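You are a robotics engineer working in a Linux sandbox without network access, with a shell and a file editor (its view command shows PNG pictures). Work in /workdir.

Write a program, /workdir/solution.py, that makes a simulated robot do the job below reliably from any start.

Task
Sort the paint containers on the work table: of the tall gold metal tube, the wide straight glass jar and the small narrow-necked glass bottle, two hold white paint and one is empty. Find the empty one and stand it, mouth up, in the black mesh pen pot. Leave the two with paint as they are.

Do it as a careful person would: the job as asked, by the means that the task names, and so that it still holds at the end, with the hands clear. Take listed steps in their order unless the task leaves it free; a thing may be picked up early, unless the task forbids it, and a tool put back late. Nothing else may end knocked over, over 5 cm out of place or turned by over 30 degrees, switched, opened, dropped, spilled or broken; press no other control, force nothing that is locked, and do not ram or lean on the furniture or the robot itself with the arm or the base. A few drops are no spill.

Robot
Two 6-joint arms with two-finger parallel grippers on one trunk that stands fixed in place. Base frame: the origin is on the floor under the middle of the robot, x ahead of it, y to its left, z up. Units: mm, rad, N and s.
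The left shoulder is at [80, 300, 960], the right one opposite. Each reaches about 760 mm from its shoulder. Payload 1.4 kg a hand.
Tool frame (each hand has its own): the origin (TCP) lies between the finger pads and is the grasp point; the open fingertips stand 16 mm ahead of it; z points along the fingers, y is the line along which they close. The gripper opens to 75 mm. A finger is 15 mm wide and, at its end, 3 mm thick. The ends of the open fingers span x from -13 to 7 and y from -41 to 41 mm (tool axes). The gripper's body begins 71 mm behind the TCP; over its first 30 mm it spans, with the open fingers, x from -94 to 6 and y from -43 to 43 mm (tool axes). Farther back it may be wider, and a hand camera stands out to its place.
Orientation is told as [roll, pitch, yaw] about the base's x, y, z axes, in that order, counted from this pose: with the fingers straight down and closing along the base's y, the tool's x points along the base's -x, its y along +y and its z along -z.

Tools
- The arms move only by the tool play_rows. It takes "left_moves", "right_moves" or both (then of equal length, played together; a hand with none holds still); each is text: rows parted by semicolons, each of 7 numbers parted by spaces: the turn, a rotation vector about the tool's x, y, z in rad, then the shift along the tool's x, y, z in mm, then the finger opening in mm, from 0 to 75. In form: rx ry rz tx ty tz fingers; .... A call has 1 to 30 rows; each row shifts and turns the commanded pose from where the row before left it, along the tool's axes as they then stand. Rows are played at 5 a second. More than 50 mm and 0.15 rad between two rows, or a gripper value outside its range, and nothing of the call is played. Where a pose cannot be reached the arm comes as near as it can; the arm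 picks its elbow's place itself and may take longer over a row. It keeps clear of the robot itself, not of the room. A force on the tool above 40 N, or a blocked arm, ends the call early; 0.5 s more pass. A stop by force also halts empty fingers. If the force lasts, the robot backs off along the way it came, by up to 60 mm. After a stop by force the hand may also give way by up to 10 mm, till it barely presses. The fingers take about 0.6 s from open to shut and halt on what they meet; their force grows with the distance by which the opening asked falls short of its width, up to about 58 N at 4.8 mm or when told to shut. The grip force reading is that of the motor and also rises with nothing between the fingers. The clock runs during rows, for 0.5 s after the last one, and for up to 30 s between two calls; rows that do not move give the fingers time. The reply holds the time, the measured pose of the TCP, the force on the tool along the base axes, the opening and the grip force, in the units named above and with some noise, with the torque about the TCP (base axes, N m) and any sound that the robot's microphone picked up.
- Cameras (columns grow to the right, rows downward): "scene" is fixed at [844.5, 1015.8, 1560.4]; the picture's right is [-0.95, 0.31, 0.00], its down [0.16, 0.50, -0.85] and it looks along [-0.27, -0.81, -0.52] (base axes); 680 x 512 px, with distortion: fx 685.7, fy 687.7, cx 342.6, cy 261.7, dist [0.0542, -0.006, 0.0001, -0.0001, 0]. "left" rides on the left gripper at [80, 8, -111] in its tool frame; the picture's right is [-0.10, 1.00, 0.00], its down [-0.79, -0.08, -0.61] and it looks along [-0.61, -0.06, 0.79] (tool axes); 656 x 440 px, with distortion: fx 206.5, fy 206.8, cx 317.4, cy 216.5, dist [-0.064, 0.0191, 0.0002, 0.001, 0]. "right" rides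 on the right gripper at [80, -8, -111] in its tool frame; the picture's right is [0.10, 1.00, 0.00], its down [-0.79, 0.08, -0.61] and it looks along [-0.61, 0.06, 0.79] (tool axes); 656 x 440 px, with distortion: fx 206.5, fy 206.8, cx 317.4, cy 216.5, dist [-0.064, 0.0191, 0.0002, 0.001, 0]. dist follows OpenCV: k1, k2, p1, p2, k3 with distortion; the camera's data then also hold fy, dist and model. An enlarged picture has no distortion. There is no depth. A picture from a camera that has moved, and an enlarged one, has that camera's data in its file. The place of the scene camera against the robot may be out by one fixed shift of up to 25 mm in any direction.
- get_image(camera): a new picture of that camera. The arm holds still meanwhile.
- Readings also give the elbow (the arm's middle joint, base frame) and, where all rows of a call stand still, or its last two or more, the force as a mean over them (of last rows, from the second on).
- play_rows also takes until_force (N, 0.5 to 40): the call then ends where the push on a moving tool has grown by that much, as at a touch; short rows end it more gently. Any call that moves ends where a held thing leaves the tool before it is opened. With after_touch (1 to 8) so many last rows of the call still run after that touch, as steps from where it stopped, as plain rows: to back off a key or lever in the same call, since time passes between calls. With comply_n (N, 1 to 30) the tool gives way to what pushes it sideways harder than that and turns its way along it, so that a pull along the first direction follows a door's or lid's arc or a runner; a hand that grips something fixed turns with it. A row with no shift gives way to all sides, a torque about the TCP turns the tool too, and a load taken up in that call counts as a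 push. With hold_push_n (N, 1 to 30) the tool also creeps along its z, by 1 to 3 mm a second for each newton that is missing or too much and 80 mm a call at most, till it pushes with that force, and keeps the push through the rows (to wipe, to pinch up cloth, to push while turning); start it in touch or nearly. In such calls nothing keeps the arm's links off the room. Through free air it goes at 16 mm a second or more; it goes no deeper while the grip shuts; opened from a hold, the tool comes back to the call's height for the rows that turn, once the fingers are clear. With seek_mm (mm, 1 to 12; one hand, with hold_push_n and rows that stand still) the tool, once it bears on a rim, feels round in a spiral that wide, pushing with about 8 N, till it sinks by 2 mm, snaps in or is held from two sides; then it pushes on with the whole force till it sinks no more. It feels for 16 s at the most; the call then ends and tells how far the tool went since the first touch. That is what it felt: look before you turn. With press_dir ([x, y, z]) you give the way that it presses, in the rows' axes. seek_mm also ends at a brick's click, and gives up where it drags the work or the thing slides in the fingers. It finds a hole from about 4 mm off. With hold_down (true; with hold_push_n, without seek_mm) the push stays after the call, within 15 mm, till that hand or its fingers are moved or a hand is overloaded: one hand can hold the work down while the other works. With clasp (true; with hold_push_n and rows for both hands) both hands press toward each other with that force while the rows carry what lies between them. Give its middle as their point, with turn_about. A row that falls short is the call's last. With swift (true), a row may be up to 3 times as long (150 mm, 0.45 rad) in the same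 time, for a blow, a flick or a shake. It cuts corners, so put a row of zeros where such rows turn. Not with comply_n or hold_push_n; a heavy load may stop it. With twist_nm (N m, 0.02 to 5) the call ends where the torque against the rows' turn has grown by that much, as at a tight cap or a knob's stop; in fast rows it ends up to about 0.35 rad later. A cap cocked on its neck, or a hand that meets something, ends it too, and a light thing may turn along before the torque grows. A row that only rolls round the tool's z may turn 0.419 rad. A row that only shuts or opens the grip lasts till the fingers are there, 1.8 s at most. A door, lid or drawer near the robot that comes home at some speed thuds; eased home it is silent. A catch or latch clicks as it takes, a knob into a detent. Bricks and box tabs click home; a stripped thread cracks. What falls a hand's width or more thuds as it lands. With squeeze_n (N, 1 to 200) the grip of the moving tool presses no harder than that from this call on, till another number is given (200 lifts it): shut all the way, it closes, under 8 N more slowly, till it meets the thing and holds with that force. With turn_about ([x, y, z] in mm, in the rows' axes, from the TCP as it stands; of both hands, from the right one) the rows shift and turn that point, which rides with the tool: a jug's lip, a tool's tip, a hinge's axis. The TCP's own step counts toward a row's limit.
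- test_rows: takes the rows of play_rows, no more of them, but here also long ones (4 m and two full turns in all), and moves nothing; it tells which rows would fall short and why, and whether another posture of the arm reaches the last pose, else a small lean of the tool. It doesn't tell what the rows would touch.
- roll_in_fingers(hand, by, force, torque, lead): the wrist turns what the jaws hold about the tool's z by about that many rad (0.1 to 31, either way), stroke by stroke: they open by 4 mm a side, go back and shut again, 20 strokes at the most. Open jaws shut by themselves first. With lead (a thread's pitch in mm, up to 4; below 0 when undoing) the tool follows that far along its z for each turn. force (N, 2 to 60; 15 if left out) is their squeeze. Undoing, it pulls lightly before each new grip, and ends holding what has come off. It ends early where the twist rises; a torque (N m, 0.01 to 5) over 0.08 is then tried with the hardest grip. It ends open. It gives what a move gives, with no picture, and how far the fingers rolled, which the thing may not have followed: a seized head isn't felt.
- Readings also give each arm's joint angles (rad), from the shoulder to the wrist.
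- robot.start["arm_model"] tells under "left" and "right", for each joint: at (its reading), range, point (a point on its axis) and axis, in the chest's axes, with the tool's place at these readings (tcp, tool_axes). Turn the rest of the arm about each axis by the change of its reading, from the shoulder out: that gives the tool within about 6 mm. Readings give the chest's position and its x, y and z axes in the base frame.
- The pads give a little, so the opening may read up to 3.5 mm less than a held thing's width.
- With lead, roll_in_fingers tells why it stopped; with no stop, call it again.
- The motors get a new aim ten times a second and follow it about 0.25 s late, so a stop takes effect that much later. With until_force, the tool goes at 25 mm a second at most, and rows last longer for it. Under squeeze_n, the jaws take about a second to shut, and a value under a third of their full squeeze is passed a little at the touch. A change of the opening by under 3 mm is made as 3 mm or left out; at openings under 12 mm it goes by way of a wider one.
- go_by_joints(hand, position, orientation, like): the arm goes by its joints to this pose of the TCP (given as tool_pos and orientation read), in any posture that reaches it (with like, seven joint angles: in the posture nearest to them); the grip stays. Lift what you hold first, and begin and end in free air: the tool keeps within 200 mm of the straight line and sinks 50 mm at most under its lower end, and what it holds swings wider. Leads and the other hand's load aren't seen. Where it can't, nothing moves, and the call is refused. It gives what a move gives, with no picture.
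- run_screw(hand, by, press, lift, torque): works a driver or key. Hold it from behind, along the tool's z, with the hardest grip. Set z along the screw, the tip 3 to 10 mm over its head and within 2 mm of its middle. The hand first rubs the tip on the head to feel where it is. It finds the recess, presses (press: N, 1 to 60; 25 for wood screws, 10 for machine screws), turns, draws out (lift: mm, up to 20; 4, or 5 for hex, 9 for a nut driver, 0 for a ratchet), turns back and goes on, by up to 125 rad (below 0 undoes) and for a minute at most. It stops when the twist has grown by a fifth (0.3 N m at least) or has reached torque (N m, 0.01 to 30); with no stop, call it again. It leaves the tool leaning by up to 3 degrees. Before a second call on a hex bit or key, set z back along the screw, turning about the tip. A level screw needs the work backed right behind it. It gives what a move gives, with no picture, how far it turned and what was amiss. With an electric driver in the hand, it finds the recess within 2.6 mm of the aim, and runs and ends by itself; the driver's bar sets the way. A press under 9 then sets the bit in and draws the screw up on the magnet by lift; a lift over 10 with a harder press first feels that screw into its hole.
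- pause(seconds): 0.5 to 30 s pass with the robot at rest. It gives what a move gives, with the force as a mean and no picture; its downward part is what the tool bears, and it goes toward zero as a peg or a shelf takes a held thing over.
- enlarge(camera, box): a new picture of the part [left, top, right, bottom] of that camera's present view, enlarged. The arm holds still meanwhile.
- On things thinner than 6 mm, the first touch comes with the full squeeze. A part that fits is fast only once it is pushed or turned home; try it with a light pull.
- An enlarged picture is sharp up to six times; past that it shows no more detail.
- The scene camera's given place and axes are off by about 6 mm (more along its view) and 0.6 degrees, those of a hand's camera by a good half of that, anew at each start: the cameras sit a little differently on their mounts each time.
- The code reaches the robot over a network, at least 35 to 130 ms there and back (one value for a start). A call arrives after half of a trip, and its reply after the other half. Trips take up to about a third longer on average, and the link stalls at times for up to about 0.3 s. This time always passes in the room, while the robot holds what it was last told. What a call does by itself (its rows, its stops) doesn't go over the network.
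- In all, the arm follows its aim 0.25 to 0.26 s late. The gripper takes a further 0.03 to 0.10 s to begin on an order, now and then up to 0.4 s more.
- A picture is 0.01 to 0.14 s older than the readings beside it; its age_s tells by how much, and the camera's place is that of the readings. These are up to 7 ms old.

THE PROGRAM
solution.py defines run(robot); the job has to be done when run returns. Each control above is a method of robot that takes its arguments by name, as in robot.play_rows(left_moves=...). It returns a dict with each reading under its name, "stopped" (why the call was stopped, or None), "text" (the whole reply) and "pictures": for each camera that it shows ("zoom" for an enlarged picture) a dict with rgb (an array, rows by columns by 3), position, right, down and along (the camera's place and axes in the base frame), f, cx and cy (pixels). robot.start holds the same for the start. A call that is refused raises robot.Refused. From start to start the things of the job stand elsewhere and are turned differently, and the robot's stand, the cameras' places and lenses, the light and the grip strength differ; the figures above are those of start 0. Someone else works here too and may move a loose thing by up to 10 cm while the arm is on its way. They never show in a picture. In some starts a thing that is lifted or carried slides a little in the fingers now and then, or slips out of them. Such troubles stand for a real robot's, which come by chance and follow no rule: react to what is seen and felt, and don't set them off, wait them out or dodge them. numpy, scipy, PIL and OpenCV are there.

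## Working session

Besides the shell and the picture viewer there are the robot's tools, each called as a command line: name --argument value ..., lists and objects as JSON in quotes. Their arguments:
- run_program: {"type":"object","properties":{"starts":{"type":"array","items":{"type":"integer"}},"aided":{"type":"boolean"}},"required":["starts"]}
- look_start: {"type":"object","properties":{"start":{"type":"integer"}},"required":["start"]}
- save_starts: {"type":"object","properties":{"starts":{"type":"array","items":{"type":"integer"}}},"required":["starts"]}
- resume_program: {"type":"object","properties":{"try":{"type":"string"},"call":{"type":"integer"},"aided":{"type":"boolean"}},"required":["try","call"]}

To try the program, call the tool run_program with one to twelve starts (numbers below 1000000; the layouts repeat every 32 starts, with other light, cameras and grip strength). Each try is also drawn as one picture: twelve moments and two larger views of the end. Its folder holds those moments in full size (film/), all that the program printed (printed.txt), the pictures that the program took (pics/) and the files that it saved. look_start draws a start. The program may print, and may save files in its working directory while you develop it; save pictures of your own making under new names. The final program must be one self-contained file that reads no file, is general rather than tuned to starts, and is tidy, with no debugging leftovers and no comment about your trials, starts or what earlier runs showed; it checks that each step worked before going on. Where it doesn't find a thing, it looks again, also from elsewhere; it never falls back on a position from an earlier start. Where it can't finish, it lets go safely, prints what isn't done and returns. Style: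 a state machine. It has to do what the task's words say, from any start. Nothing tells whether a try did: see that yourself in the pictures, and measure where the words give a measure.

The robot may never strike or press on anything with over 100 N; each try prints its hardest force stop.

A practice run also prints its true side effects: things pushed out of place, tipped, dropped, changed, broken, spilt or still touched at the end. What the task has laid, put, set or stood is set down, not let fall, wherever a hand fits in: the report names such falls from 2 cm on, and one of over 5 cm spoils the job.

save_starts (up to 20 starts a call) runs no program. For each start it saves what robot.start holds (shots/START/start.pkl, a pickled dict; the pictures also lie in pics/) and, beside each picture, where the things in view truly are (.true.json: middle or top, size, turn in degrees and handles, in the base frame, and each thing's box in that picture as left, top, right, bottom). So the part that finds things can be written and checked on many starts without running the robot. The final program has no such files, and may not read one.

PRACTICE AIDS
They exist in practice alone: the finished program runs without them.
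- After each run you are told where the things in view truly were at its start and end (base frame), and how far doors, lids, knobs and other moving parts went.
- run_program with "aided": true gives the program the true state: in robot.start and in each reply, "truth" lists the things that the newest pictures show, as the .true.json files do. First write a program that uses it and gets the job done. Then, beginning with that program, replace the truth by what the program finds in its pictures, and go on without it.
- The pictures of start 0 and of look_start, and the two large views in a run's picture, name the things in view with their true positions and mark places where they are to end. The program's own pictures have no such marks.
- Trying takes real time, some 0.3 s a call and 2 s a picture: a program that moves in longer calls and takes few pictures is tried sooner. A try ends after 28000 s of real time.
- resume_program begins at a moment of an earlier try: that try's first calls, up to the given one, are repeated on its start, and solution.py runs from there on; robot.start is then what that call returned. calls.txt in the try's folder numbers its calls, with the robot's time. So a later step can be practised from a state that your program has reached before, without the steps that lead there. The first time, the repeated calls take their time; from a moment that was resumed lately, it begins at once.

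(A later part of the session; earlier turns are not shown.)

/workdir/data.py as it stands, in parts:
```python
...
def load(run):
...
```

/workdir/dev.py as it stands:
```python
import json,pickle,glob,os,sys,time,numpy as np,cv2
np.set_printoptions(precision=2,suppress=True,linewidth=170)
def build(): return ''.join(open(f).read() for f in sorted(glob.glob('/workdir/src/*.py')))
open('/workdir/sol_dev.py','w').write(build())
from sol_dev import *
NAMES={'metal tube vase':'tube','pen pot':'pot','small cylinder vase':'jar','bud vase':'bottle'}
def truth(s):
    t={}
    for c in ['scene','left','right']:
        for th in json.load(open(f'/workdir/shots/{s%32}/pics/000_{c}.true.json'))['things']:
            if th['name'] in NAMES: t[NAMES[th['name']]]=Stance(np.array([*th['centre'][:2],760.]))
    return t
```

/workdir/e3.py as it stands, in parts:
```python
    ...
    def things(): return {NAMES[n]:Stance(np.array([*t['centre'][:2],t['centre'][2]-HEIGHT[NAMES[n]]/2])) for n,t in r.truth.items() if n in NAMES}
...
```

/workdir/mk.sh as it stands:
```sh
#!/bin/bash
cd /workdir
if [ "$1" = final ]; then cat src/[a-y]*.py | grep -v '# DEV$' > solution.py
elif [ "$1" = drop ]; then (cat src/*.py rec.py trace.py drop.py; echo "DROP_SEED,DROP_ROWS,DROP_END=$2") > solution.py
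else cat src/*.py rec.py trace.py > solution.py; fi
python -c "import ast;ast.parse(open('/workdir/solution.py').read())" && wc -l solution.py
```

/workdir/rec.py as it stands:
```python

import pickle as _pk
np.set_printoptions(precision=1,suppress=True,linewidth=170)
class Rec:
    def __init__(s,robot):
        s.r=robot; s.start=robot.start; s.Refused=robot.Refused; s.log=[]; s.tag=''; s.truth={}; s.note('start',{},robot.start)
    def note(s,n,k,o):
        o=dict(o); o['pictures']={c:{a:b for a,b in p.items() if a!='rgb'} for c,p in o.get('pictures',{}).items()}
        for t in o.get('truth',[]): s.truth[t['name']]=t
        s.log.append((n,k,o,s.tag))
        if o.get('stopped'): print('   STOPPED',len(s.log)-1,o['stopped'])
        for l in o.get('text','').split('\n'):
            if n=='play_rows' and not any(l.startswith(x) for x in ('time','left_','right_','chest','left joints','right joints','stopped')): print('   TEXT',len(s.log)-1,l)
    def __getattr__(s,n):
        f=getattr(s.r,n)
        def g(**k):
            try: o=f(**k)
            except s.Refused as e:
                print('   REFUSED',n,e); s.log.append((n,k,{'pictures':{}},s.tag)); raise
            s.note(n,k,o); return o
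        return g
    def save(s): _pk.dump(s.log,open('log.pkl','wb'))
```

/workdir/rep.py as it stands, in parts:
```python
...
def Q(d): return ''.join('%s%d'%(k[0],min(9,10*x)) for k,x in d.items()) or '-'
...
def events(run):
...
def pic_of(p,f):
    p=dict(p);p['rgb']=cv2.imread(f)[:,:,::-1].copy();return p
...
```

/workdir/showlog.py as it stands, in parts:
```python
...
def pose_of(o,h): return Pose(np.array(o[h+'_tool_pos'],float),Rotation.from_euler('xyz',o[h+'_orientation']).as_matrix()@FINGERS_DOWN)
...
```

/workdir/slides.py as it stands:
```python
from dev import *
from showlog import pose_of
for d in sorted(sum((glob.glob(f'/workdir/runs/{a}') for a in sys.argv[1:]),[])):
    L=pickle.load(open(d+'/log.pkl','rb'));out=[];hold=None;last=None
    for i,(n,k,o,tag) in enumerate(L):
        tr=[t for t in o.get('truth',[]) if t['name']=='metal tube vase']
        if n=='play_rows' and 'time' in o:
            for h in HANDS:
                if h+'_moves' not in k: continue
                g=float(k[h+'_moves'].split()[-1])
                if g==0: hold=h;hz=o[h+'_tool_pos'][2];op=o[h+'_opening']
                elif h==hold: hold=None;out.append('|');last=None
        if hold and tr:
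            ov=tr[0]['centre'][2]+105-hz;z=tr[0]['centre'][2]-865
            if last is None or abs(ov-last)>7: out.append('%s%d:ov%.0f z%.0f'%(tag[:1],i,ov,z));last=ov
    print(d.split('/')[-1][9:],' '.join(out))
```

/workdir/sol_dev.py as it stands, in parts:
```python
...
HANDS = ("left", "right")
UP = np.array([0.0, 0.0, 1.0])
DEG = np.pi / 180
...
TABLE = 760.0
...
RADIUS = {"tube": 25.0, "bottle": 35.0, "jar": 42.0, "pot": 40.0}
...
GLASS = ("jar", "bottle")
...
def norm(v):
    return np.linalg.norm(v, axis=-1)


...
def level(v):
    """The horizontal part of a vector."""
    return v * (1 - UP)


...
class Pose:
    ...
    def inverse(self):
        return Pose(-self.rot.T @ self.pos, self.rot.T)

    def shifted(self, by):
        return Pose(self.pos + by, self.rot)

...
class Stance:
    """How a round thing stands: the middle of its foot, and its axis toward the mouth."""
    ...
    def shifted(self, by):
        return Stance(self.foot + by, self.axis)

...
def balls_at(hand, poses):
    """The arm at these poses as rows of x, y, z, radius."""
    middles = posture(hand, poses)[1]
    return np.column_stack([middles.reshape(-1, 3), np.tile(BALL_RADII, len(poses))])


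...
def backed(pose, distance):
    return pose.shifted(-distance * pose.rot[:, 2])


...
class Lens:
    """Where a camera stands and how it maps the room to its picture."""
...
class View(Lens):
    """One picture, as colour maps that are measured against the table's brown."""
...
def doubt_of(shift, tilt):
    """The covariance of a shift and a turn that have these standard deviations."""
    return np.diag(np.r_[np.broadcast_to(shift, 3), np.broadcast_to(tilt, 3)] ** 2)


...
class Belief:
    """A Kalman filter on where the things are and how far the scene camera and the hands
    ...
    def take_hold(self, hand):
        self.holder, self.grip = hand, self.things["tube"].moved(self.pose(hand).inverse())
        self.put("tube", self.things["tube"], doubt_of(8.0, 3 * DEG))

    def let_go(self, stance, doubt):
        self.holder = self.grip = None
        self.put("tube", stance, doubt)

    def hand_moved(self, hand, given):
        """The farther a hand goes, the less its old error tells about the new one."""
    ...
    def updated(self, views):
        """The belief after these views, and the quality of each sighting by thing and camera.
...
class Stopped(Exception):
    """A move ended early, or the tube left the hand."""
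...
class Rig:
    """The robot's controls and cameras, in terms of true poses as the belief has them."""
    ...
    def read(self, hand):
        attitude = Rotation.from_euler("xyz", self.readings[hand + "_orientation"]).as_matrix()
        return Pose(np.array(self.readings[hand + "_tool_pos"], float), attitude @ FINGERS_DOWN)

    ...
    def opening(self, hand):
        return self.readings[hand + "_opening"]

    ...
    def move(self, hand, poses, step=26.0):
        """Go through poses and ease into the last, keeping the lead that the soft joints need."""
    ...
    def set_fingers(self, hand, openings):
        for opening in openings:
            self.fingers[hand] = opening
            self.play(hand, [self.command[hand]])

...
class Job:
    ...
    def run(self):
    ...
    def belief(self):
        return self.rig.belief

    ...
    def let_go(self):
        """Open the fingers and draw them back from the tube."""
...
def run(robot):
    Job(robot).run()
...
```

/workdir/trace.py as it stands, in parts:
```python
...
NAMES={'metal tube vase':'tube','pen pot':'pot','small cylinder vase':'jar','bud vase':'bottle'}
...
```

```bash
cd /workdir; cat > moved.py <<'E'
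from dev import *
for d in sorted(glob.glob('/workdir/runs/*')):
    if not os.path.exists(d+'/log.pkl'): continue
    L=pickle.load(open(d+'/log.pkl','rb'));last={};held=False
    for i,e in enumerate(L):
        o=e[2];tag=e[3] if len(e)>3 else ''
        if e[0]=='play_rows' and any(isinstance(v,str) and v.split()[-1] in('0','0.00000','0.0') for v in e[1].values()): held=True
        for t in o.get('truth',[]):
            n=t['name'];c=np.array(t['centre'])
            if n in last and norm(c[:2]-last[n][0][:2])>12 and not(n=='metal tube vase' and held): print(d[14:],n,last[n][1],i,tag,last[n][0],c)
            last[n]=(c,i)
E
python moved.py
```

```text
005_start23 long-stemmed rose 60 60 down8 [1441.  -44.  782.] [1445.  109.  783.]
005_start23 long-stemmed rose 60 61 down8 [1445.  109.  783.] [1441.  -44.  782.]
005_start23 long-stemmed rose 61 61 down8 [1441.  -44.  782.] [1445.  109.  783.]
005_start23 long-stemmed rose 61 62 down8 [1445.  109.  783.] [1441.  -44.  782.]
005_start23 long-stemmed rose 62 62 down8 [1441.  -44.  782.] [1445.  109.  783.]
005_start23 long-stemmed rose 62 63 down8 [1445.  109.  783.] [1441.  -44.  782.]
005_start23 long-stemmed rose 63 63 down8 [1441.  -44.  782.] [1445.  109.  783.]
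005_start23 long-stemmed rose 63 64 down8 [1445.  109.  783.] [1441.  -44.  782.]
005_start23 long-stemmed rose 64 64 down8 [1441.  -44.  782.] [1445.  109.  783.]
005_start23 long-stemmed rose 64 65 down-2 [1445.  109.  783.] [1441.  -44.  782.]
005_start23 long-stemmed rose 65 65 down-2 [1441.  -44.  782.] [1445.  109.  783.]
005_start23 long-stemmed rose 65 66 down-2 [1445.  109.  783.] [1441.  -44.  782.]
005_start23 long-stemmed rose 66 66 down-2 [1441.  -44.  782.] [1445.  109.  783.]
005_start7 long-stemmed rose 59 59 down8 [1395.    9.  783.] [1391. -144.  782.]
005_start7 long-stemmed rose 59 60 down8 [1391. -144.  782.] [1395.    9.  783.]
005_start7 long-stemmed rose 60 60 down8 [1395.    9.  783.] [1391. -144.  782.]
005_start7 long-stemmed rose 60 61 down8 [1391. -144.  782.] [1395.    9.  783.]
005_start7 long-stemmed rose 61 61 down8 [1395.    9.  783.] [1391. -144.  782.]
005_start7 long-stemmed rose 61 62 down-2 [1391. -144.  782.] [1395.    9.  783.]
005_start7 long-stemmed rose 62 62 down-2 [1395.    9.  783.] [1391. -144.  782.]
005_start7 long-stemmed rose 62 63 down-2 [1391. -144.  782.] [1395.    9.  783.]
005_start7 long-stemmed rose 63 63 down-2 [1395.    9.  783.] [1391. -144.  782.]
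005_start7 long-stemmed rose 63 64 open [1391. -144.  782.] [1395.    9.  783.]
005_start7 long-stemmed rose 64 64 open [1395.    9.  783.] [1391. -144.  782.]
005_start7 long-stemmed rose 64 65 open [1391. -144.  782.] [1395.    9.  783.]
005_start7 long-stemmed rose 65 65 open [1395.    9.  783.] [1391. -144.  782.]
005_start7 long-stemmed rose 65 66 open [1391. -144.  782.] [1395.    9.  783.]
005_start7 long-stemmed rose 66 66 open [1395.    9.  783.] [1391. -144.  782.]
006_start27 long-stemmed rose 20 20 grasp [1395.   59.  783.] [1391.  -94.  782.]
006_start27 long-stemmed rose 20 20 grasp [1391.  -94.  782.] [1420.  -18.  780.]
006_start27 long-stemmed rose 20 21 grasp [1420.  -18.  780.] [1395.   59.  783.]
006_start27 long-stemmed rose 21 21 grasp [1395.   59.  783.] [1391.  -94.  782.]
006_start27 long-stemmed rose 21 21 grasp [1391.  -94.  782.] [1420.  -18.  780.]
006_start27 long-stemmed rose 21 22 grasp [1420.  -18.  780.] [1395.   59.  783.]
006_start27 long-stemmed rose 22 22 grasp [1395.   59.  783.] [1391.  -94.  782.]
006_start27 long-stemmed rose 22 22 grasp [1391.  -94.  782.] [1420.  -18.  780.]
006_start27 long-stemmed rose 22 23 grasp [1420.  -18.  780.] [1395.   59.  783.]
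006_start27 long-stemmed rose 23 23 grasp [1395.   59.  783.] [1391.  -94.  782.]
006_start27 long-stemmed rose 23 23 grasp [1391.  -94.  782.] [1420.  -18.  780.]
006_start27 long-stemmed rose 23 24 closed [1420.  -18.  780.] [1395.   59.  783.]
006_start27 long-stemmed rose 24 24 closed [1395.   59.  783.] [1391.  -94.  782.]
006_start27 long-stemmed rose 24 24 closed [1391.  -94.  782.] [1420.  -18.  780.]
006_start27 long-stemmed rose 24 25 closed [1420.  -18.  780.] [1395.   59.  783.]
006_start27 long-stemmed rose 25 25 closed [1395.   59.  783.] [1391.  -94.  782.]
006_start27 long-stemmed rose 25 25 closed [1391.  -94.  782.] [1420.  -18.  780.]
006_start27 long-stemmed rose 25 26 closed [1420.  -18.  780.] [1395.   59.  783.]
006_start27 long-stemmed rose 26 26 closed [1395.   59.  783.] [1391.  -94.  782.]
006_start27 long-stemmed rose 26 26 closed [1391.  -94.  782.] [1420.  -18.  780.]
006_start27 long-stemmed rose 26 27 closed [1420.  -18.  780.] [1395.   59.  783.]
006_start27 long-stemmed rose 27 27 closed [1395.   59.  783.] [1391.  -94.  782.]
006_start27 long-stemmed rose 27 27 closed [1391.  -94.  782.] [1420.  -18.  780.]
006_start27 long-stemmed rose 27 28 lift [1420.  -18.  780.] [1395.   59.  783.]
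006_start27 long-stemmed rose 28 28 lift [1395.   59.  783.] [1391.  -94.  782.]
006_start27 long-stemmed rose 28 28 lift [1391.  -94.  782.] [1420.  -18.  780.]
006_start27 long-stemmed rose 28 29 lift [1420.  -18.  780.] [1395.   59.  783.]
006_start27 long-stemmed rose 29 29 lift [1395.   59.  783.] [1391.  -94.  782.]
006_start27 long-stemmed rose 29 29 lift [1391.  -94.  782.] [1420.  -18.  780.]
006_start27 long-stemmed rose 29 30 lift [1420.  -18.  780.] [1395.   59.  783.]
006_start27 long-stemmed rose 30 30 lift [1395.   59.  783.] [1391.  -94.  782.]
006_start27 long-stemmed rose 30 30 lift [1391.  -94.  782.] [1420.  -18.  780.]
006_start36 pen pot 29 30 hover [609.  25. 809.] [646.  11. 809.]
008_start13 pen pot 38 39 CARRY [710. -10. 809.] [772. -29. 809.]
008_start9 long-stemmed rose 106 106 INSERT [1395.  109.  783.] [1391.  -44.  782.]
008_start9 long-stemmed rose 106 107 INSERT [1391.  -44.  782.] [1395.  109.  783.]
008_start9 long-stemmed rose 107 107 INSERT [1395.  109.  783.] [1391.  -44.  782.]
008_start9 long-stemmed rose 107 108 INSERT [1391.  -44.  782.] [1395.  109.  783.]
008_start9 long-stemmed rose 108 108 INSERT [1395.  109.  783.] [1391.  -44.  782.]
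008_start9 long-stemmed rose 108 109 INSERT [1391.  -44.  782.] [1395.  109.  783.]
008_start9 long-stemmed rose 109 109 INSERT [1395.  109.  783.] [1391.  -44.  782.]
008_start9 long-stemmed rose 109 110 RELEASE [1391.  -44.  782.] [1395.  109.  783.]
008_start9 long-stemmed rose 110 110 RELEASE [1395.  109.  783.] [1391.  -44.  782.]
008_start9 long-stemmed rose 111 111 RELEASE [1391.  -44.  782.] [1395.  109.  783.]
009_start15 long-stemmed rose 64 64 INSERT [1395.   59.  783.] [1420.  -18.  780.]
009_start15 long-stemmed rose 64 65 INSERT [1420.  -18.  780.] [1395.   59.  783.]
009_start15 long-stemmed rose 65 65 INSERT [1395.   59.  783.] [1420.  -18.  780.]
009_start15 long-stemmed rose 65 66 INSERT [1420.  -18.  780.] [1395.   59.  783.]
009_start15 long-stemmed rose 66 66 INSERT [1395.   59.  783.] [1420.  -18.  780.]
009_start15 long-stemmed rose 66 67 INSERT [1420.  -18.  780.] [1395.   59.  783.]
009_start15 long-stemmed rose 67 67 INSERT [1395.   59.  783.] [1420.  -18.  780.]
009_start15 long-stemmed rose 67 68 RELEASE [1420.  -18.  780.] [1395.   59.  783.]
009_start15 long-stemmed rose 68 68 RELEASE [1395.   59.  783.] [1420.  -18.  780.]
009_start15 long-stemmed rose 68 69 RELEASE [1420.  -18.  780.] [1395.   59.  783.]
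009_start15 long-stemmed rose 69 69 RELEASE [1395.   59.  783.] [1420.  -18.  780.]
009_start19 long-stemmed rose 40 70 INSERT [1395.  109.  783.] [1391.  -44.  782.]
009_start21 long-stemmed rose 56 56 INSERT [1395.   59.  783.] [1391.  -94.  782.]
009_start21 long-stemmed rose 56 57 INSERT [1391.  -94.  782.] [1395.   59.  783.]
009_start21 long-stemmed rose 57 57 INSERT [1395.   59.  783.] [1391.  -94.  782.]
009_start21 long-stemmed rose 57 58 INSERT [1391.  -94.  782.] [1395.   59.  783.]
009_start21 long-stemmed rose 58 58 INSERT [1395.   59.  783.] [1391.  -94.  782.]
009_start21 long-stemmed rose 58 59 INSERT [1391.  -94.  782.] [1395.   59.  783.]
009_start21 long-stemmed rose 59 59 INSERT [1395.   59.  783.] [1391.  -94.  782.]
009_start21 long-stemmed rose 59 60 INSERT [1391.  -94.  782.] [1395.   59.  783.]
009_start21 long-stemmed rose 60 60 INSERT [1395.   59.  783.] [1391.  -94.  782.]
009_start21 long-stemmed rose 60 60 INSERT [1391.  -94.  782.] [1420.  -18.  780.]
009_start21 long-stemmed rose 60 61 INSERT [1420.  -18.  780.] [1395.   59.  783.]
009_start21 long-stemmed rose 61 61 INSERT [1395.   59.  783.] [1391.  -94.  782.]
009_start21 long-stemmed rose 61 61 INSERT [1391.  -94.  782.] [1420.  -18.  780.]
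009_start21 long-stemmed rose 61 62 INSERT [1420.  -18.  780.] [1395.   59.  783.]
009_start21 long-stemmed rose 62 62 INSERT [1395.   59.  783.] [1391.  -94.  782.]
009_start21 long-stemmed rose 62 62 INSERT [1391.  -94.  782.] [1420.  -18.  780.]
009_start21 long-stemmed rose 62 63 INSERT [1420.  -18.  780.] [1395.   59.  783.]
009_start21 long-stemmed rose 63 63 INSERT [1395.   59.  783.] [1391.  -94.  782.]
009_start21 long-stemmed rose 63 63 INSERT [1391.  -94.  782.] [1420.  -18.  780.]
009_start21 long-stemmed rose 63 64 INSERT [1420.  -18.  780.] [1395.   59.  783.]
009_start21 long-stemmed rose 64 64 INSERT [1395.   59.  783.] [1391.  -94.  782.]
009_start21 long-stemmed rose 64 64 INSERT [1391.  -94.  782.] [1420.  -18.  780.]
009_start21 long-stemmed rose 64 65 RELEASE [1420.  -18.  780.] [1395.   59.  783.]
009_start21 long-stemmed rose 65 65 RELEASE [1395.   59.  783.] [1391.  -94.  782.]
009_start21 long-stemmed rose 65 65 RELEASE [1391.  -94.  782.] [1420.  -18.  780.]
009_start21 long-stemmed rose 65 66 RELEASE [1420.  -18.  780.] [1395.   59.  783.]
009_start21 long-stemmed rose 66 66 RELEASE [1395.   59.  783.] [1391.  -94.  782.]
009_start21 long-stemmed rose 66 66 RELEASE [1391.  -94.  782.] [1420.  -18.  780.]
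009_start26 long-stemmed rose 25 26 REACH [1391. -144.  782.] [1395.    9.  783.]
009_start26 long-stemmed rose 26 26 REACH [1395.    9.  783.] [1391. -144.  782.]
009_start26 long-stemmed rose 30 34 LIFT [1391. -144.  782.] [1395.    9.  783.]
009_start28 long-stemmed rose 26 26 REACH [1345.   59.  783.] [1341.  -94.  782.]
009_start28 long-stemmed rose 26 27 REACH [1341.  -94.  782.] [1345.   59.  783.]
009_start28 long-stemmed rose 27 27 REACH [1345.   59.  783.] [1341.  -94.  782.]
009_start28 long-stemmed rose 27 28 REACH [1341.  -94.  782.] [1345.   59.  783.]
009_start28 long-stemmed rose 28 28 REACH [1345.   59.  783.] [1370.  -18.  780.]
009_start28 long-stemmed rose 28 28 REACH [1370.  -18.  780.] [1341.  -94.  782.]
009_start28 long-stemmed rose 28 29 REACH [1341.  -94.  782.] [1345.   59.  783.]
009_start28 long-stemmed rose 29 29 REACH [1345.   59.  783.] [1341.  -94.  782.]
009_start28 long-stemmed rose 29 30 GRASP [1341.  -94.  782.] [1345.   59.  783.]
009_start28 long-stemmed rose 30 30 GRASP [1345.   59.  783.] [1341.  -94.  782.]
009_start28 long-stemmed rose 30 31 GRASP [1341.  -94.  782.] [1345.   59.  783.]
009_start28 long-stemmed rose 31 31 GRASP [1345.   59.  783.] [1341.  -94.  782.]
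009_start28 long-stemmed rose 31 32 LIFT [1341.  -94.  782.] [1345.   59.  783.]
009_start28 long-stemmed rose 32 32 LIFT [1345.   59.  783.] [1341.  -94.  782.]
009_start28 long-stemmed rose 32 33 LIFT [1341.  -94.  782.] [1345.   59.  783.]
009_start28 long-stemmed rose 36 36 LIFT [1345.   59.  783.] [1370.  -18.  780.]
009_start28 long-stemmed rose 36 37 LIFT [1370.  -18.  780.] [1345.   59.  783.]
009_start28 long-stemmed rose 37 37 LIFT [1345.   59.  783.] [1370.  -18.  780.]
010_start34 long-stemmed rose 55 55 INSERT [1395.  109.  783.] [1391.  -44.  782.]
010_start34 long-stemmed rose 55 56 INSERT [1391.  -44.  782.] [1395.  109.  783.]
010_start34 long-stemmed rose 56 56 INSERT [1395.  109.  783.] [1391.  -44.  782.]
010_start34 long-stemmed rose 56 57 INSERT [1391.  -44.  782.] [1395.  109.  783.]
010_start34 long-stemmed rose 57 57 INSERT [1395.  109.  783.] [1391.  -44.  782.]
010_start34 long-stemmed rose 57 58 INSERT [1391.  -44.  782.] [1395.  109.  783.]
010_start34 long-stemmed rose 58 58 INSERT [1395.  109.  783.] [1391.  -44.  782.]
010_start34 long-stemmed rose 58 59 INSERT [1391.  -44.  782.] [1395.  109.  783.]
010_start34 long-stemmed rose 59 59 INSERT [1395.  109.  783.] [1391.  -44.  782.]
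010_start34 long-stemmed rose 59 59 INSERT [1391.  -44.  782.] [1420.   32.  780.]
010_start34 long-stemmed rose 59 60 INSERT [1420.   32.  780.] [1395.  109.  783.]
010_start34 long-stemmed rose 60 60 INSERT [1395.  109.  783.] [1391.  -44.  782.]
010_start34 long-stemmed rose 60 60 INSERT [1391.  -44.  782.] [1420.   32.  780.]
010_start34 long-stemmed rose 60 61 INSERT [1420.   32.  780.] [1395.  109.  783.]
010_start34 long-stemmed rose 61 61 INSERT [1395.  109.  783.] [1391.  -44.  782.]
010_start34 long-stemmed rose 61 61 INSERT [1391.  -44.  782.] [1420.   32.  780.]
010_start34 long-stemmed rose 61 62 INSERT [1420.   32.  780.] [1395.  109.  783.]
010_start34 long-stemmed rose 62 62 INSERT [1395.  109.  783.] [1391.  -44.  782.]
010_start34 long-stemmed rose 62 62 INSERT [1391.  -44.  782.] [1420.   32.  780.]
010_start34 long-stemmed rose 62 63 INSERT [1420.   32.  780.] [1395.  109.  783.]
010_start34 long-stemmed rose 63 63 INSERT [1395.  109.  783.] [1391.  -44.  782.]
010_start34 long-stemmed rose 63 63 INSERT [1391.  -44.  782.] [1420.   32.  780.]
010_start34 long-stemmed rose 63 64 RELEASE [1420.   32.  780.] [1395.  109.  783.]
010_start34 long-stemmed rose 64 64 RELEASE [1395.  109.  783.] [1391.  -44.  782.]
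010_start34 long-stemmed rose 64 64 RELEASE [1391.  -44.  782.] [1420.   32.  780.]
010_start34 long-stemmed rose 64 65 RELEASE [1420.   32.  780.] [1395.  109.  783.]
010_start34 long-stemmed rose 65 65 RELEASE [1395.  109.  783.] [1391.  -44.  782.]
010_start34 long-stemmed rose 65 65 RELEASE [1391.  -44.  782.] [1420.   32.  780.]
010_start37 long-stemmed rose 60 94 INSERT [1395.   59.  783.] [1391.  -94.  782.]
010_start39 long-stemmed rose 66 66 INSERT [1395.    9.  783.] [1391. -144.  782.]
010_start39 long-stemmed rose 66 67 INSERT [1391. -144.  782.] [1395.    9.  783.]
010_start39 long-stemmed rose 67 67 INSERT [1395.    9.  783.] [1391. -144.  782.]
010_start39 long-stemmed rose 67 68 INSERT [1391. -144.  782.] [1395.    9.  783.]
010_start39 long-stemmed rose 68 68 INSERT [1395.    9.  783.] [1391. -144.  782.]
010_start39 long-stemmed rose 68 69 INSERT [1391. -144.  782.] [1395.    9.  783.]
010_start39 long-stemmed rose 69 69 INSERT [1395.    9.  783.] [1391. -144.  782.]
010_start39 long-stemmed rose 69 69 INSERT [1391. -144.  782.] [1420.  -68.  780.]
010_start39 long-stemmed rose 69 70 INSERT [1420.  -68.  780.] [1395.    9.  783.]
010_start39 long-stemmed rose 70 70 INSERT [1395.    9.  783.] [1391. -144.  782.]
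010_start39 long-stemmed rose 70 71 RELEASE [1391. -144.  782.] [1395.    9.  783.]
010_start39 long-stemmed rose 71 71 RELEASE [1395.    9.  783.] [1391. -144.  782.]
010_start39 long-stemmed rose 71 72 RELEASE [1391. -144.  782.] [1395.    9.  783.]
010_start39 long-stemmed rose 72 72 RELEASE [1395.    9.  783.] [1391. -144.  782.]
010_start45 long-stemmed rose 55 55 INSERT [1345.    9.  783.] [1341. -144.  782.]
010_start45 long-stemmed rose 55 55 INSERT [1341. -144.  782.] [1370.  -68.  780.]
010_start45 long-stemmed rose 55 56 INSERT [1370.  -68.  780.] [1345.    9.  783.]
010_start45 long-stemmed rose 56 56 INSERT [1345.    9.  783.] [1341. -144.  782.]
010_start45 long-stemmed rose 56 56 INSERT [1341. -144.  782.] [1370.  -68.  780.]
010_start45 long-stemmed rose 56 57 INSERT [1370.  -68.  780.] [1345.    9.  783.]
010_start45 long-stemmed rose 57 57 INSERT [1345.    9.  783.] [1341. -144.  782.]
010_start45 long-stemmed rose 57 57 INSERT [1341. -144.  782.] [1370.  -68.  780.]
010_start45 long-stemmed rose 57 58 INSERT [1370.  -68.  780.] [1345.    9.  783.]
010_start45 long-stemmed rose 58 58 INSERT [1345.    9.  783.] [1341. -144.  782.]
010_start45 long-stemmed rose 58 58 INSERT [1341. -144.  782.] [1370.  -68.  780.]
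010_start45 long-stemmed rose 58 59 INSERT [1370.  -68.  780.] [1345.    9.  783.]
010_start45 long-stemmed rose 59 59 INSERT [1345.    9.  783.] [1341. -144.  782.]
010_start45 long-stemmed rose 59 59 INSERT [1341. -144.  782.] [1370.  -68.  780.]
010_start45 long-stemmed rose 59 60 INSERT [1370.  -68.  780.] [1345.    9.  783.]
010_start45 long-stemmed rose 60 60 INSERT [1345.    9.  783.] [1341. -144.  782.]
010_start45 long-stemmed rose 60 60 INSERT [1341. -144.  782.] [1370.  -68.  780.]
010_start45 long-stemmed rose 60 61 INSERT [1370.  -68.  780.] [1345.    9.  783.]
010_start45 long-stemmed rose 61 61 INSERT [1345.    9.  783.] [1341. -144.  782.]
010_start45 long-stemmed rose 61 61 INSERT [1341. -144.  782.] [1370.  -68.  780.]
010_start45 long-stemmed rose 61 62 INSERT [1370.  -68.  780.] [1345.    9.  783.]
010_start45 long-stemmed rose 62 62 INSERT [1345.    9.  783.] [1341. -144.  782.]
010_start45 long-stemmed rose 62 62 INSERT [1341. -144.  782.] [1370.  -68.  780.]
010_start45 long-stemmed rose 62 63 INSERT [1370.  -68.  780.] [1345.    9.  783.]
010_start45 long-stemmed rose 63 63 INSERT [1345.    9.  783.] [1341. -144.  782.]
010_start45 long-stemmed rose 63 63 INSERT [1341. -144.  782.] [1370.  -68.  780.]
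010_start45 long-stemmed rose 63 64 INSERT [1370.  -68.  780.] [1345.    9.  783.]
010_start45 long-stemmed rose 64 64 INSERT [1345.    9.  783.] [1341. -144.  782.]
010_start45 long-stemmed rose 64 64 INSERT [1341. -144.  782.] [1370.  -68.  780.]
010_start45 long-stemmed rose 64 65 INSERT [1370.  -68.  780.] [1345.    9.  783.]
010_start45 long-stemmed rose 65 65 INSERT [1345.    9.  783.] [1341. -144.  782.]
010_start45 long-stemmed rose 65 65 INSERT [1341. -144.  782.] [1370.  -68.  780.]
010_start45 long-stemmed rose 65 66 INSERT [1370.  -68.  780.] [1345.    9.  783.]
010_start45 long-stemmed rose 66 66 INSERT [1345.    9.  783.] [1341. -144.  782.]
010_start45 long-stemmed rose 66 66 INSERT [1341. -144.  782.] [1370.  -68.  780.]
010_start45 long-stemmed rose 66 67 INSERT [1370.  -68.  780.] [1345.    9.  783.]
010_start45 long-stemmed rose 67 67 INSERT [1345.    9.  783.] [1341. -144.  782.]
010_start45 long-stemmed rose 67 67 INSERT [1341. -144.  782.] [1370.  -68.  780.]
010_start45 long-stemmed rose 67 68 RELEASE [1370.  -68.  780.] [1345.    9.  783.]
010_start45 long-stemmed rose 68 68 RELEASE [1345.    9.  783.] [1341. -144.  782.]
010_start45 long-stemmed rose 68 68 RELEASE [1341. -144.  782.] [1370.  -68.  780.]
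010_start45 long-stemmed rose 68 69 RELEASE [1370.  -68.  780.] [1345.    9.  783.]
010_start45 long-stemmed rose 69 69 RELEASE [1345.    9.  783.] [1341. -144.  782.]
010_start45 long-stemmed rose 69 69 RELEASE [1341. -144.  782.] [1370.  -68.  780.]
011_start26 long-stemmed rose 25 26 REACH [1391. -144.  782.] [1395.    9.  783.]
011_start26 long-stemmed rose 26 26 REACH [1395.    9.  783.] [1391. -144.  782.]
011_start26 long-stemmed rose 31 34 LIFT [1391. -144.  782.] [1395.    9.  783.]
012_start47 long-stemmed rose 63 63 INSERT [1395.   59.  783.] [1420.  -18.  780.]
012_start47 long-stemmed rose 63 63 INSERT [1420.  -18.  780.] [1391.  -94.  782.]
012_start47 long-stemmed rose 63 64 INSERT [1391.  -94.  782.] [1395.   59.  783.]
012_start47 long-stemmed rose 64 64 INSERT [1395.   59.  783.] [1420.  -18.  780.]
012_start47 long-stemmed rose 64 64 INSERT [1420.  -18.  780.] [1391.  -94.  782.]
012_start47 long-stemmed rose 64 65 INSERT [1391.  -94.  782.] [1395.   59.  783.]
012_start47 long-stemmed rose 65 65 INSERT [1395.   59.  783.] [1420.  -18.  780.]
012_start47 long-stemmed rose 65 65 INSERT [1420.  -18.  780.] [1391.  -94.  782.]
012_start47 long-stemmed rose 65 66 INSERT [1391.  -94.  782.] [1395.   59.  783.]
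012_start47 long-stemmed rose 66 66 INSERT [1395.   59.  783.] [1420.  -18.  780.]
012_start47 long-stemmed rose 66 66 INSERT [1420.  -18.  780.] [1391.  -94.  782.]
012_start47 long-stemmed rose 66 67 INSERT [1391.  -94.  782.] [1395.   59.  783.]
012_start47 long-stemmed rose 67 67 INSERT [1395.   59.  783.] [1420.  -18.  780.]
012_start47 long-stemmed rose 67 67 INSERT [1420.  -18.  780.] [1391.  -94.  782.]
012_start47 long-stemmed rose 67 68 RELEASE [1391.  -94.  782.] [1395.   59.  783.]
012_start47 long-stemmed rose 68 68 RELEASE [1395.   59.  783.] [1420.  -18.  780.]
012_start47 long-stemmed rose 68 68 RELEASE [1420.  -18.  780.] [1391.  -94.  782.]
012_start47 long-stemmed rose 68 69 RELEASE [1391.  -94.  782.] [1395.   59.  783.]
012_start47 long-stemmed rose 69 69 RELEASE [1395.   59.  783.] [1420.  -18.  780.]
012_start47 long-stemmed rose 69 69 RELEASE [1420.  -18.  780.] [1391.  -94.  782.]
012_start47 long-stemmed rose 69 70 RELEASE [1391.  -94.  782.] [1395.   59.  783.]
012_start47 long-stemmed rose 70 70 RELEASE [1395.   59.  783.] [1420.  -18.  780.]
012_start47 long-stemmed rose 70 70 RELEASE [1420.  -18.  780.] [1391.  -94.  782.]
012_start51 long-stemmed rose 29 29 REACH [1395.  109.  783.] [1420.   32.  780.]
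012_start51 long-stemmed rose 29 30 REACH [1420.   32.  780.] [1395.  109.  783.]
012_start51 long-stemmed rose 30 30 REACH [1395.  109.  783.] [1420.   32.  780.]
012_start51 long-stemmed rose 30 31 REACH [1420.   32.  780.] [1395.  109.  783.]
012_start51 long-stemmed rose 31 31 REACH [1395.  109.  783.] [1420.   32.  780.]
012_start51 long-stemmed rose 31 32 GRASP [1420.   32.  780.] [1395.  109.  783.]
012_start51 long-stemmed rose 32 32 GRASP [1395.  109.  783.] [1420.   32.  780.]
012_start51 long-stemmed rose 32 33 GRASP [1420.   32.  780.] [1395.  109.  783.]
012_start51 long-stemmed rose 33 33 GRASP [1395.  109.  783.] [1420.   32.  780.]
012_start51 long-stemmed rose 33 33 GRASP [1420.   32.  780.] [1391.  -44.  782.]
012_start51 long-stemmed rose 33 34 LIFT [1391.  -44.  782.] [1395.  109.  783.]
012_start51 long-stemmed rose 34 34 LIFT [1395.  109.  783.] [1420.   32.  780.]
012_start51 long-stemmed rose 34 35 LIFT [1420.   32.  780.] [1395.  109.  783.]
012_start51 long-stemmed rose 39 65 INSERT [1395.  109.  783.] [1391.  -44.  782.]
012_start53 long-stemmed rose 60 60 INSERT [1395.   59.  783.] [1391.  -94.  782.]
012_start53 long-stemmed rose 60 60 INSERT [1391.  -94.  782.] [1420.  -18.  780.]
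012_start53 long-stemmed rose 60 61 INSERT [1420.  -18.  780.] [1395.   59.  783.]
012_start53 long-stemmed rose 61 61 INSERT [1395.   59.  783.] [1391.  -94.  782.]
012_start53 long-stemmed rose 61 61 INSERT [1391.  -94.  782.] [1420.  -18.  780.]
012_start53 long-stemmed rose 61 62 INSERT [1420.  -18.  780.] [1395.   59.  783.]
012_start53 long-stemmed rose 62 62 INSERT [1395.   59.  783.] [1391.  -94.  782.]
012_start53 long-stemmed rose 62 62 INSERT [1391.  -94.  782.] [1420.  -18.  780.]
012_start53 long-stemmed rose 62 63 INSERT [1420.  -18.  780.] [1395.   59.  783.]
012_start53 long-stemmed rose 63 63 INSERT [1395.   59.  783.] [1391.  -94.  782.]
012_start53 long-stemmed rose 63 63 INSERT [1391.  -94.  782.] [1420.  -18.  780.]
012_start53 long-stemmed rose 63 64 INSERT [1420.  -18.  780.] [1395.   59.  783.]
012_start53 long-stemmed rose 64 64 INSERT [1395.   59.  783.] [1391.  -94.  782.]
012_start53 long-stemmed rose 64 64 INSERT [1391.  -94.  782.] [1420.  -18.  780.]
012_start53 long-stemmed rose 64 65 RELEASE [1420.  -18.  780.] [1395.   59.  783.]
012_start53 long-stemmed rose 65 65 RELEASE [1395.   59.  783.] [1391.  -94.  782.]
012_start53 long-stemmed rose 65 65 RELEASE [1391.  -94.  782.] [1420.  -18.  780.]
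012_start53 long-stemmed rose 65 66 RELEASE [1420.  -18.  780.] [1395.   59.  783.]
012_start53 long-stemmed rose 66 66 RELEASE [1395.   59.  783.] [1391.  -94.  782.]
012_start53 long-stemmed rose 66 66 RELEASE [1391.  -94.  782.] [1420.  -18.  780.]
012_start53 long-stemmed rose 66 67 RELEASE [1420.  -18.  780.] [1395.   59.  783.]
012_start53 long-stemmed rose 67 67 RELEASE [1395.   59.  783.] [1391.  -94.  782.]
012_start53 long-stemmed rose 67 67 RELEASE [1391.  -94.  782.] [1420.  -18.  780.]
012_start55 long-stemmed rose 61 61 INSERT [1441.  -44.  782.] [1445.  109.  783.]
012_start55 long-stemmed rose 61 62 INSERT [1445.  109.  783.] [1441.  -44.  782.]
012_start55 long-stemmed rose 62 62 INSERT [1441.  -44.  782.] [1445.  109.  783.]
012_start55 long-stemmed rose 62 63 INSERT [1445.  109.  783.] [1441.  -44.  782.]
012_start55 long-stemmed rose 63 63 INSERT [1441.  -44.  782.] [1445.  109.  783.]
012_start55 long-stemmed rose 63 64 INSERT [1445.  109.  783.] [1441.  -44.  782.]
012_start55 long-stemmed rose 64 64 INSERT [1441.  -44.  782.] [1445.  109.  783.]
012_start55 long-stemmed rose 64 65 INSERT [1445.  109.  783.] [1441.  -44.  782.]
012_start55 long-stemmed rose 65 65 INSERT [1441.  -44.  782.] [1445.  109.  783.]
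012_start55 long-stemmed rose 65 66 INSERT [1445.  109.  783.] [1441.  -44.  782.]
012_start55 long-stemmed rose 66 66 INSERT [1441.  -44.  782.] [1445.  109.  783.]
012_start55 long-stemmed rose 66 67 RELEASE [1445.  109.  783.] [1441.  -44.  782.]
012_start55 long-stemmed rose 67 67 RELEASE [1441.  -44.  782.] [1445.  109.  783.]
012_start55 long-stemmed rose 67 68 RELEASE [1445.  109.  783.] [1441.  -44.  782.]
012_start55 long-stemmed rose 68 68 RELEASE [1441.  -44.  782.] [1445.  109.  783.]
012_start55 long-stemmed rose 68 69 RELEASE [1445.  109.  783.] [1441.  -44.  782.]
012_start55 long-stemmed rose 69 69 RELEASE [1441.  -44.  782.] [1445.  109.  783.]
```

```bash
cd /workdir; ./mk.sh; cat > t_move.py <<'E'
"""pretend that a thing was moved just before a look: the belief has it elsewhere than it is"""
from rep import *
import copy
def one(run):
    rng=np.random.default_rng(abs(hash(run))%1000+SEED);tab={};res=[];nl=0;pend=[]
    for kind,tag,i,d,T in events(run):
        if kind=='start': B=Belief({'scene':Lens(pic_of(d['pictures']['scene'],f'/workdir/runs/{run}/pics/000_scene.png')).given,**{h:pose_of(d,h) for h in HANDS}})
        if kind=='move':
            h,pose,f0,f1,op=d
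            for b in [B]+[p[0] for p in pend]:
                if f0==0 and f1>0 and b.holder:
                    st=b.things['tube'];b.let_go(Stance(level(st.foot)+(TABLE+2)*UP),doubt_of((10.,10.,2.),4*DEG))
                b.hand_moved(h,pose)
                if f0>0 and f1==0 and 36<op<58: b.take_hold(h)
        if kind=='look':
            balls=np.vstack([balls_at(h,[B.pose(h)]) for h in HANDS]);V=[]
            for c,p,f in d: V.append(View(c,pic_of(p,f),tab.get(c),balls));tab[c]=V[-1].table
            if nl and tag in('APPROACH','CARRY','ALIGN','REACH') and rng.random()<.5:
                n='pot' if tag in('CARRY','ALIGN') else 'tube' if tag=='REACH' or rng.random()<.7 else 'pot'
                if GL: n=rng.choice(GLASS)
                for _ in range(50):
                    r,a=rng.uniform(15,100),rng.uniform(0,6.28);dl=r*np.array([np.cos(a),np.sin(a),0])
                    if all(norm(level(B.things[n].foot+dl-s.foot))>RADIUS[n]+RADIUS[m]+5 for m,s in B.things.items() if m!=n): break
                b=copy.deepcopy(B);b.things[n]=b.things[n].shifted(dl);pend.append([b,n,r,tag,nl,[]])
            B,seen=B.updated(V)
            for p in pend:
                p[0],s=p[0].updated(V)
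                e=lambda m: norm((p[0].things[m].foot-p[0].things['tube' if m=='pot' else 'pot'].foot)-(B.things[m].foot-B.things['tube' if m=='pot' else 'pot'].foot))
                p[5].append((round(e(p[1])),Q(s[p[1]])))
            for p in pend[:]:
                if p[5][-1][0]<4 or len(p[5])>2: pend.remove(p);res.append((run[9:],*p[1:]))
            nl+=1
    return res
SEED=int(sys.argv[1]);GL=sys.argv[2]=='g'
if __name__=='__main__':
    runs=sorted(os.path.basename(d) for p in sys.argv[3:] for d in glob.glob('/workdir/runs/'+p))
    from multiprocessing import Pool
    cv2.setNumThreads(1);n=ok=0
    with Pool(2) as P:
        for R in P.imap(one,runs):
            for r in R:
                n+=1
                if len(r[-1])==1: ok+=1
                else: print(r[0],r[1],round(r[2]),*r[3:],flush=True)
    print(ok,'of',n,'at first look')
E
timeout 560 python t_move.py 1 t '012*' '010*'
```

```text
1438 solution.py
40 tube 30 REACH 4 [(29, 'l9s6'), (5, 's8l8r7'), (2, 's7l7r9')]
131 of 132 at first look
```

run_program --starts '[36]' --aided true

```text
start 36: the program ran to its end; ended at 91 s after 106 calls; force stops 0; side effects: none; picture: runs/014_start36/film.png
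truly, at the start (base frame, mm): metal tube vase middle [493.0, 95.0, 865.0], turned -56.0 degrees; pen pot middle [609.0, 25.0, 809.0], turned 140.0 degrees; bud vase middle [493.0, -19.0, 835.0], turned 21.0 degrees; small cylinder vase middle [560.0, 230.0, 837.0], turned 42.0 degrees; stapler arm middle [650.0, -301.0, 801.0], turned to -0.0 degrees (shut 0.0, open 9.0); stapler middle [650.0, -300.0, 776.0], turned -96.0 degrees; tape dispenser middle [740.0, -300.0, 796.0], turned -80.0 degrees; message card middle [720.0, 170.0, 760.0], its own corners [[779.0, 214.0, 760.0], [653.0, 201.0, 760.0], [661.0, 126.0, 760.0], [787.0, 139.0, 760.0]], 100% lying open
truly, at the end (base frame, mm): metal tube vase middle [615.0, 20.0, 869.0], turned -24.0 degrees; pen pot middle [609.0, 25.0, 809.0], turned 140.0 degrees; bud vase middle [493.0, -19.0, 835.0], turned 21.0 degrees; small cylinder vase middle [560.0, 230.0, 837.0], turned 42.0 degrees
truly, parts that move: stapler arm turns from 0 (shut) to 9 (open) degrees: -0 at the start, -0 to -0 on the way, -0 at the end; small spray bottle trigger turns from 0 (shut) to 20 (open) degrees: -0 at the start, -0 to -0 on the way, -0 at the end
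Done: the empty tube stands mouth up in the pen pot.
RAI SUR PLA APP REA GRA LIF PUT PLA APP REA GRA LIF CAR ALI INS REL VER
```

```bash
cd /workdir; python slides.py '008*' '009*' '010*' '014*' | awk 'NF>3+1' ; grep -n "" runs/008_start13/detail.txt | sed -n 12,30p | cut -c1-200; cat runs/008_start13/printed.txt; sed -n 34,44p runs/008_start13/calls.txt | cut -c1-220
```

```text
13 G28:ov51 z0 C39:ov-208 z-81 |
2 G29:ov40 z0 L32:ov2 z1 C44:ov-10 z138 |
23 G29:ov19 z0 C40:ov12 z113 |
3 G28:ov26 z0 L30:ov-1 z3 P35:ov-57 z0 | G61:ov62 z0 |
8 G25:ov67 z0 C49:ov58 z194 |
9 G28:ov52 z0 L29:ov34 z1 L35:ov-9 z1 | G72:ov50 z0 C83:ov42 z145 |
16 G29:ov59 z0 L31:ov24 z0 |
19 G30:ov75 z0 L32:ov54 z0 |
21 G30:ov46 z0 L31:ov34 z1 |
24 G29:ov25 z0 C44:ov18 z135 |
32 G28:ov91 z0 C43:ov84 z142 |
33 G30:ov44 z0 C45:ov37 z143 |
37 G28:ov38 z0 L31:ov1 z3 | G60:ov33 z0 |
39 G29:ov63 z0 L30:ov48 z1 C51:ov40 z139 |
40 G25:ov71 z0 C44:ov63 z207 |
41 G29:ov49 z0 L30:ov29 z0 | G59:ov46 z0 I85:ov38 z58 |
36 G33:ov45 z0 L34:ov24 z1 | G64:ov44 z0 |
12:  L2 c16 | t s7l7r7 600 52 (-1 -4) z1 t0 (1 t0) | b s9l9   498 -185 (-3 -5) | j s5r5   437 254 (-2 -1) | p s7l5r4 710 -13 (0 -3)
13:  L3 c20 | t s7l7r7 599 53 (-2 -3) z1 t0 (1 t0) | b s8l8   497 -184 (-4 -4) | j s6     437 254 (-2 -1) | p s7l7r5 709 -12 (-1 -2)
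14:== REACH call 20 t 24.7
15:  L4 c23 | t r8s8   599 53 (-2 -3) z1 t0 (1 t0) | b        498 -185 (-3 -5) | j s5     438 253 (-1 -2) | p r6s8   709 -13 (-1 -3)
16:  L5 c26 | t r7s8   600 53 (-1 -3) z1 t0 (1 t0) | b        498 -185 (-3 -5) | j s5     439 253 (-0 -2) | p r6s8   710 -13 (-0 -3)
17:== GRASP call 26 t 29.3
18:== LIFT call 28 t 32.6
19:  L6 c34 | t s8l7r5 601 50 (-1 -3) z31 t1 (2 t1) | b l6     498 -184 (-3 -4) | j s5     439 253 (0 -2) | p s8l7r7 710 -12 (-0 -2) ov 66
20:== CARRY call 34 t 36.5
21:  L7 c38 | t s8l8r6 594 44 (-1 -4) z89 t0 (2 t0) | b s8l9   498 -184 (-3 -4) | j s5     439 253 (0 -2) | p s7l7   709 -12 (-1 -2) ov 66
22:== RECOVER call 39 t 44.2
23:== SURVEY call 42 t 48.7
24:   PLACE bottle [ 465. -166.  760.] s9l9r9 was s9
25:   PLACE pot [761. -26. 760.] s6l3r3 was r3
26:  L8 c47 | t        632 -0 (-94 -40) z0 t0 (81 t91) | b s9l9r9 500 -185 (-1 -5) | j s6l8r4 438 252 (-1 -3) | p s6l3r3 770 -33 (-2 -4)
27:  L9 c51 | t        632 -0 (-94 -40) z0 t0 (81 t91) | b s9l8r9 501 -186 (-0 -6) | j s6l9r4 438 253 (-1 -2) | p s6l3r3 770 -33 (-2 -4)
28:  L10 c56 | t r5     640 -0 (-86 -40) z2 t10 (81 t91) | b s9l9r8 498 -186 (-3 -6) | j s6l8r7 436 252 (-3 -3) | p s6l5r3 768 -33 (-4 -4)
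29:== PLAN call 56 t 64.7
30:== APPROACH call 57 t 70.5 right h146 p5 lean 10
   STOPPED 39 stopped in row 10 (right hand): the held thing left the tool; the commanded pose is now the measured one
   TEXT 39 heard: thud
CARRY was cut short: stopped in row 10 (right hand): the held thing left the tool; the commanded pose is now the measured one
Not done: the empty container isn't in the pen pot, because the tube isn't seen standing on the table.
RAI SUR PLA APP REA GRA LIF CAR REC SUR PLA APP REA SUR PLA APP REA SUR PLA APP REA SUR PLA APP REA SUR
34 37.2 s enlarge
35 39.9 s play_rows
36 40.0 s enlarge
37 40.1 s enlarge
38 40.3 s enlarge
39 44.2 s play_rows
40 45.4 s play_rows
41 46.4 s play_rows
42 48.7 s play_rows
43 51.0 s play_rows
44 54.3 s play_rows
```

View /workdir/runs/008_start13/film.png

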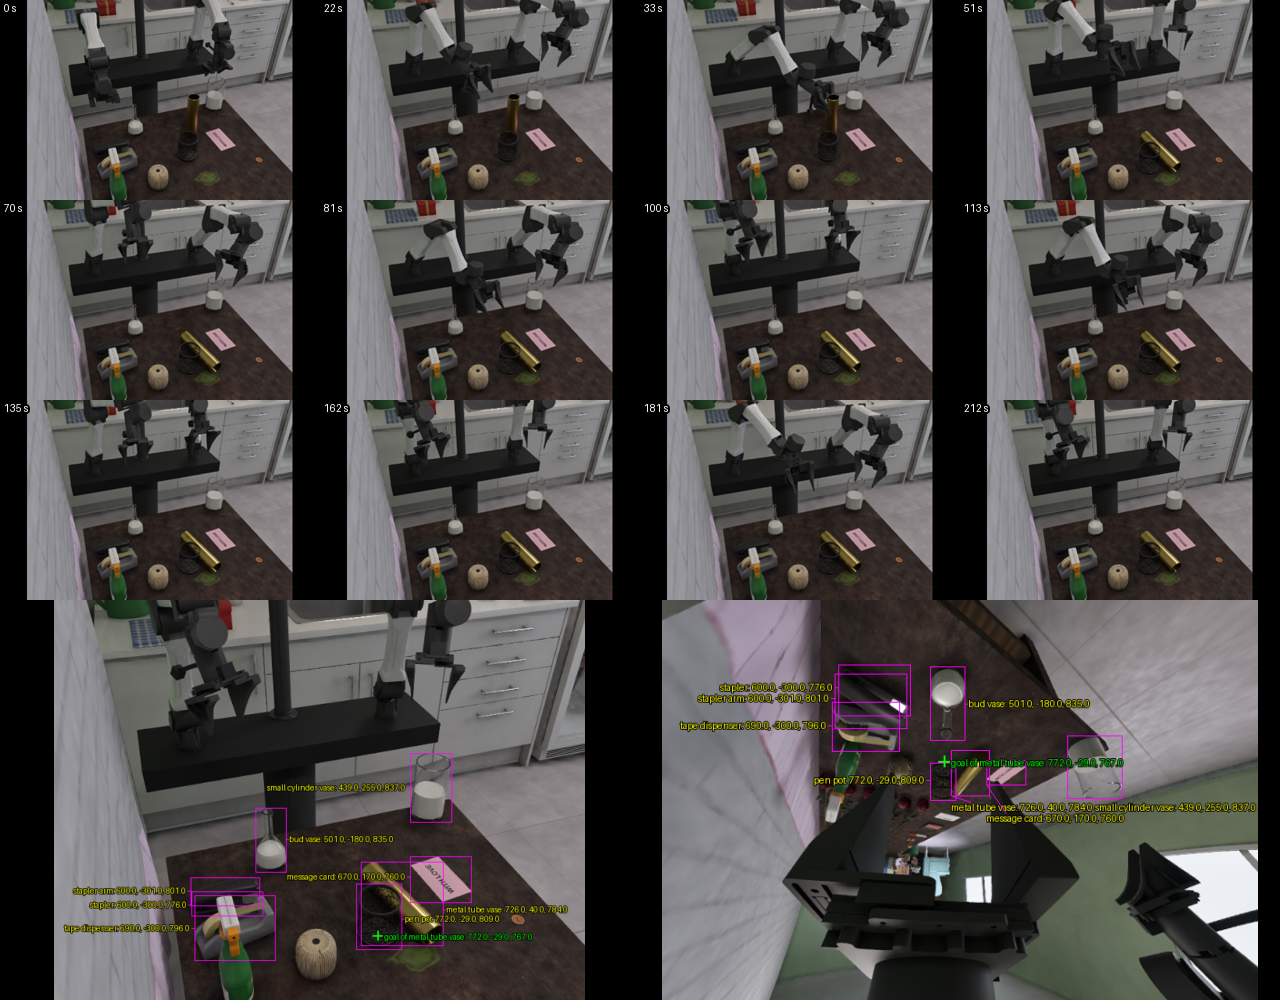

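```bash
cd /workdir; cat > drop.py <<'E'

# practice only: let the tube go once, somewhere in the carry
_play=Rig.play
_D={}
def _drop_play(rig,hand,commands):
    s=G['rec']
    if 'left' not in _D:
        rng=np.random.default_rng(int(abs(s.start['left_tool_pos'][0]*10+s.start['right_tool_pos'][2]*1000))+DROP_SEED)
        _D.update(left=int(rng.integers(*DROP_ROWS)),done=False)
    if _D['done'] or s.tag not in('CARRY','ALIGN') or rig.fingers[hand]>0: return _play(rig,hand,commands)
    if len(commands)<=_D['left']: _D['left']-=len(commands);return _play(rig,hand,commands)
    _D['done']=True;r=_D['left'];rows=[]
    seq=[(p,0) for p in commands[:r]]+[(commands[min(r+i,len(commands)-1)],53) for i in range(4)]
    seq+=[(seq[-1][0],0)]*3
    for pose,f in seq:
        step=rig.command[hand].inverse()@pose
        rows.append(' '.join('%.5f'%v for v in [*Rotation.from_matrix(step.rot).as_rotvec(),*step.pos,f]));rig.command[hand]=pose
    o=s.play_rows(**{hand+'_moves':';'.join(rows)});rig.readings.update(o);rig.belief.hand_moved(hand,rig.read(hand))
    t=rig.belief.things['tube'].foot;p=rig.belief.things['pot'].foot
    print('DROP z%.0f d%.0f op%.0f'%(t[2]-TABLE,norm(level(t-p)),rig.opening(hand)),end=' ')
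    if DROP_END:
        rig.belief.holder=None;rig.set_fingers(hand,(75,));rig.move(hand,[backed(rig.pose(hand),60).shifted(60*UP)]);raise KeyboardInterrupt
    raise Stopped('dropped')
Rig.play=_drop_play
_run0=run
def run(robot):
    try: _run0(robot)
    except KeyboardInterrupt:
        robot.pause(seconds=4);o=robot.get_image(camera='scene')
        print([(t['name'][:5],t['tilt']) for t in o.get('truth',[]) if t['name'] in NAMES and t['tilt']>3])
E
./mk.sh drop "1,(3,30),True"; python - <<'E'
import pickle
L=pickle.load(open('/workdir/runs/008_start13/log.pkl','rb'))
print([t for t in L[47][2]['truth'] if t['name'].startswith('metal')])
E
```

```text
1469 solution.py
[{'name': 'metal tube vase', 'centre': [726.0, 40.0, 784.0], 'size': [50.0, 50.0, 210.0], 'yaw': 103.0, 'tilt': 91, 'foot_top_z': [750.0, 818.0]}]
```

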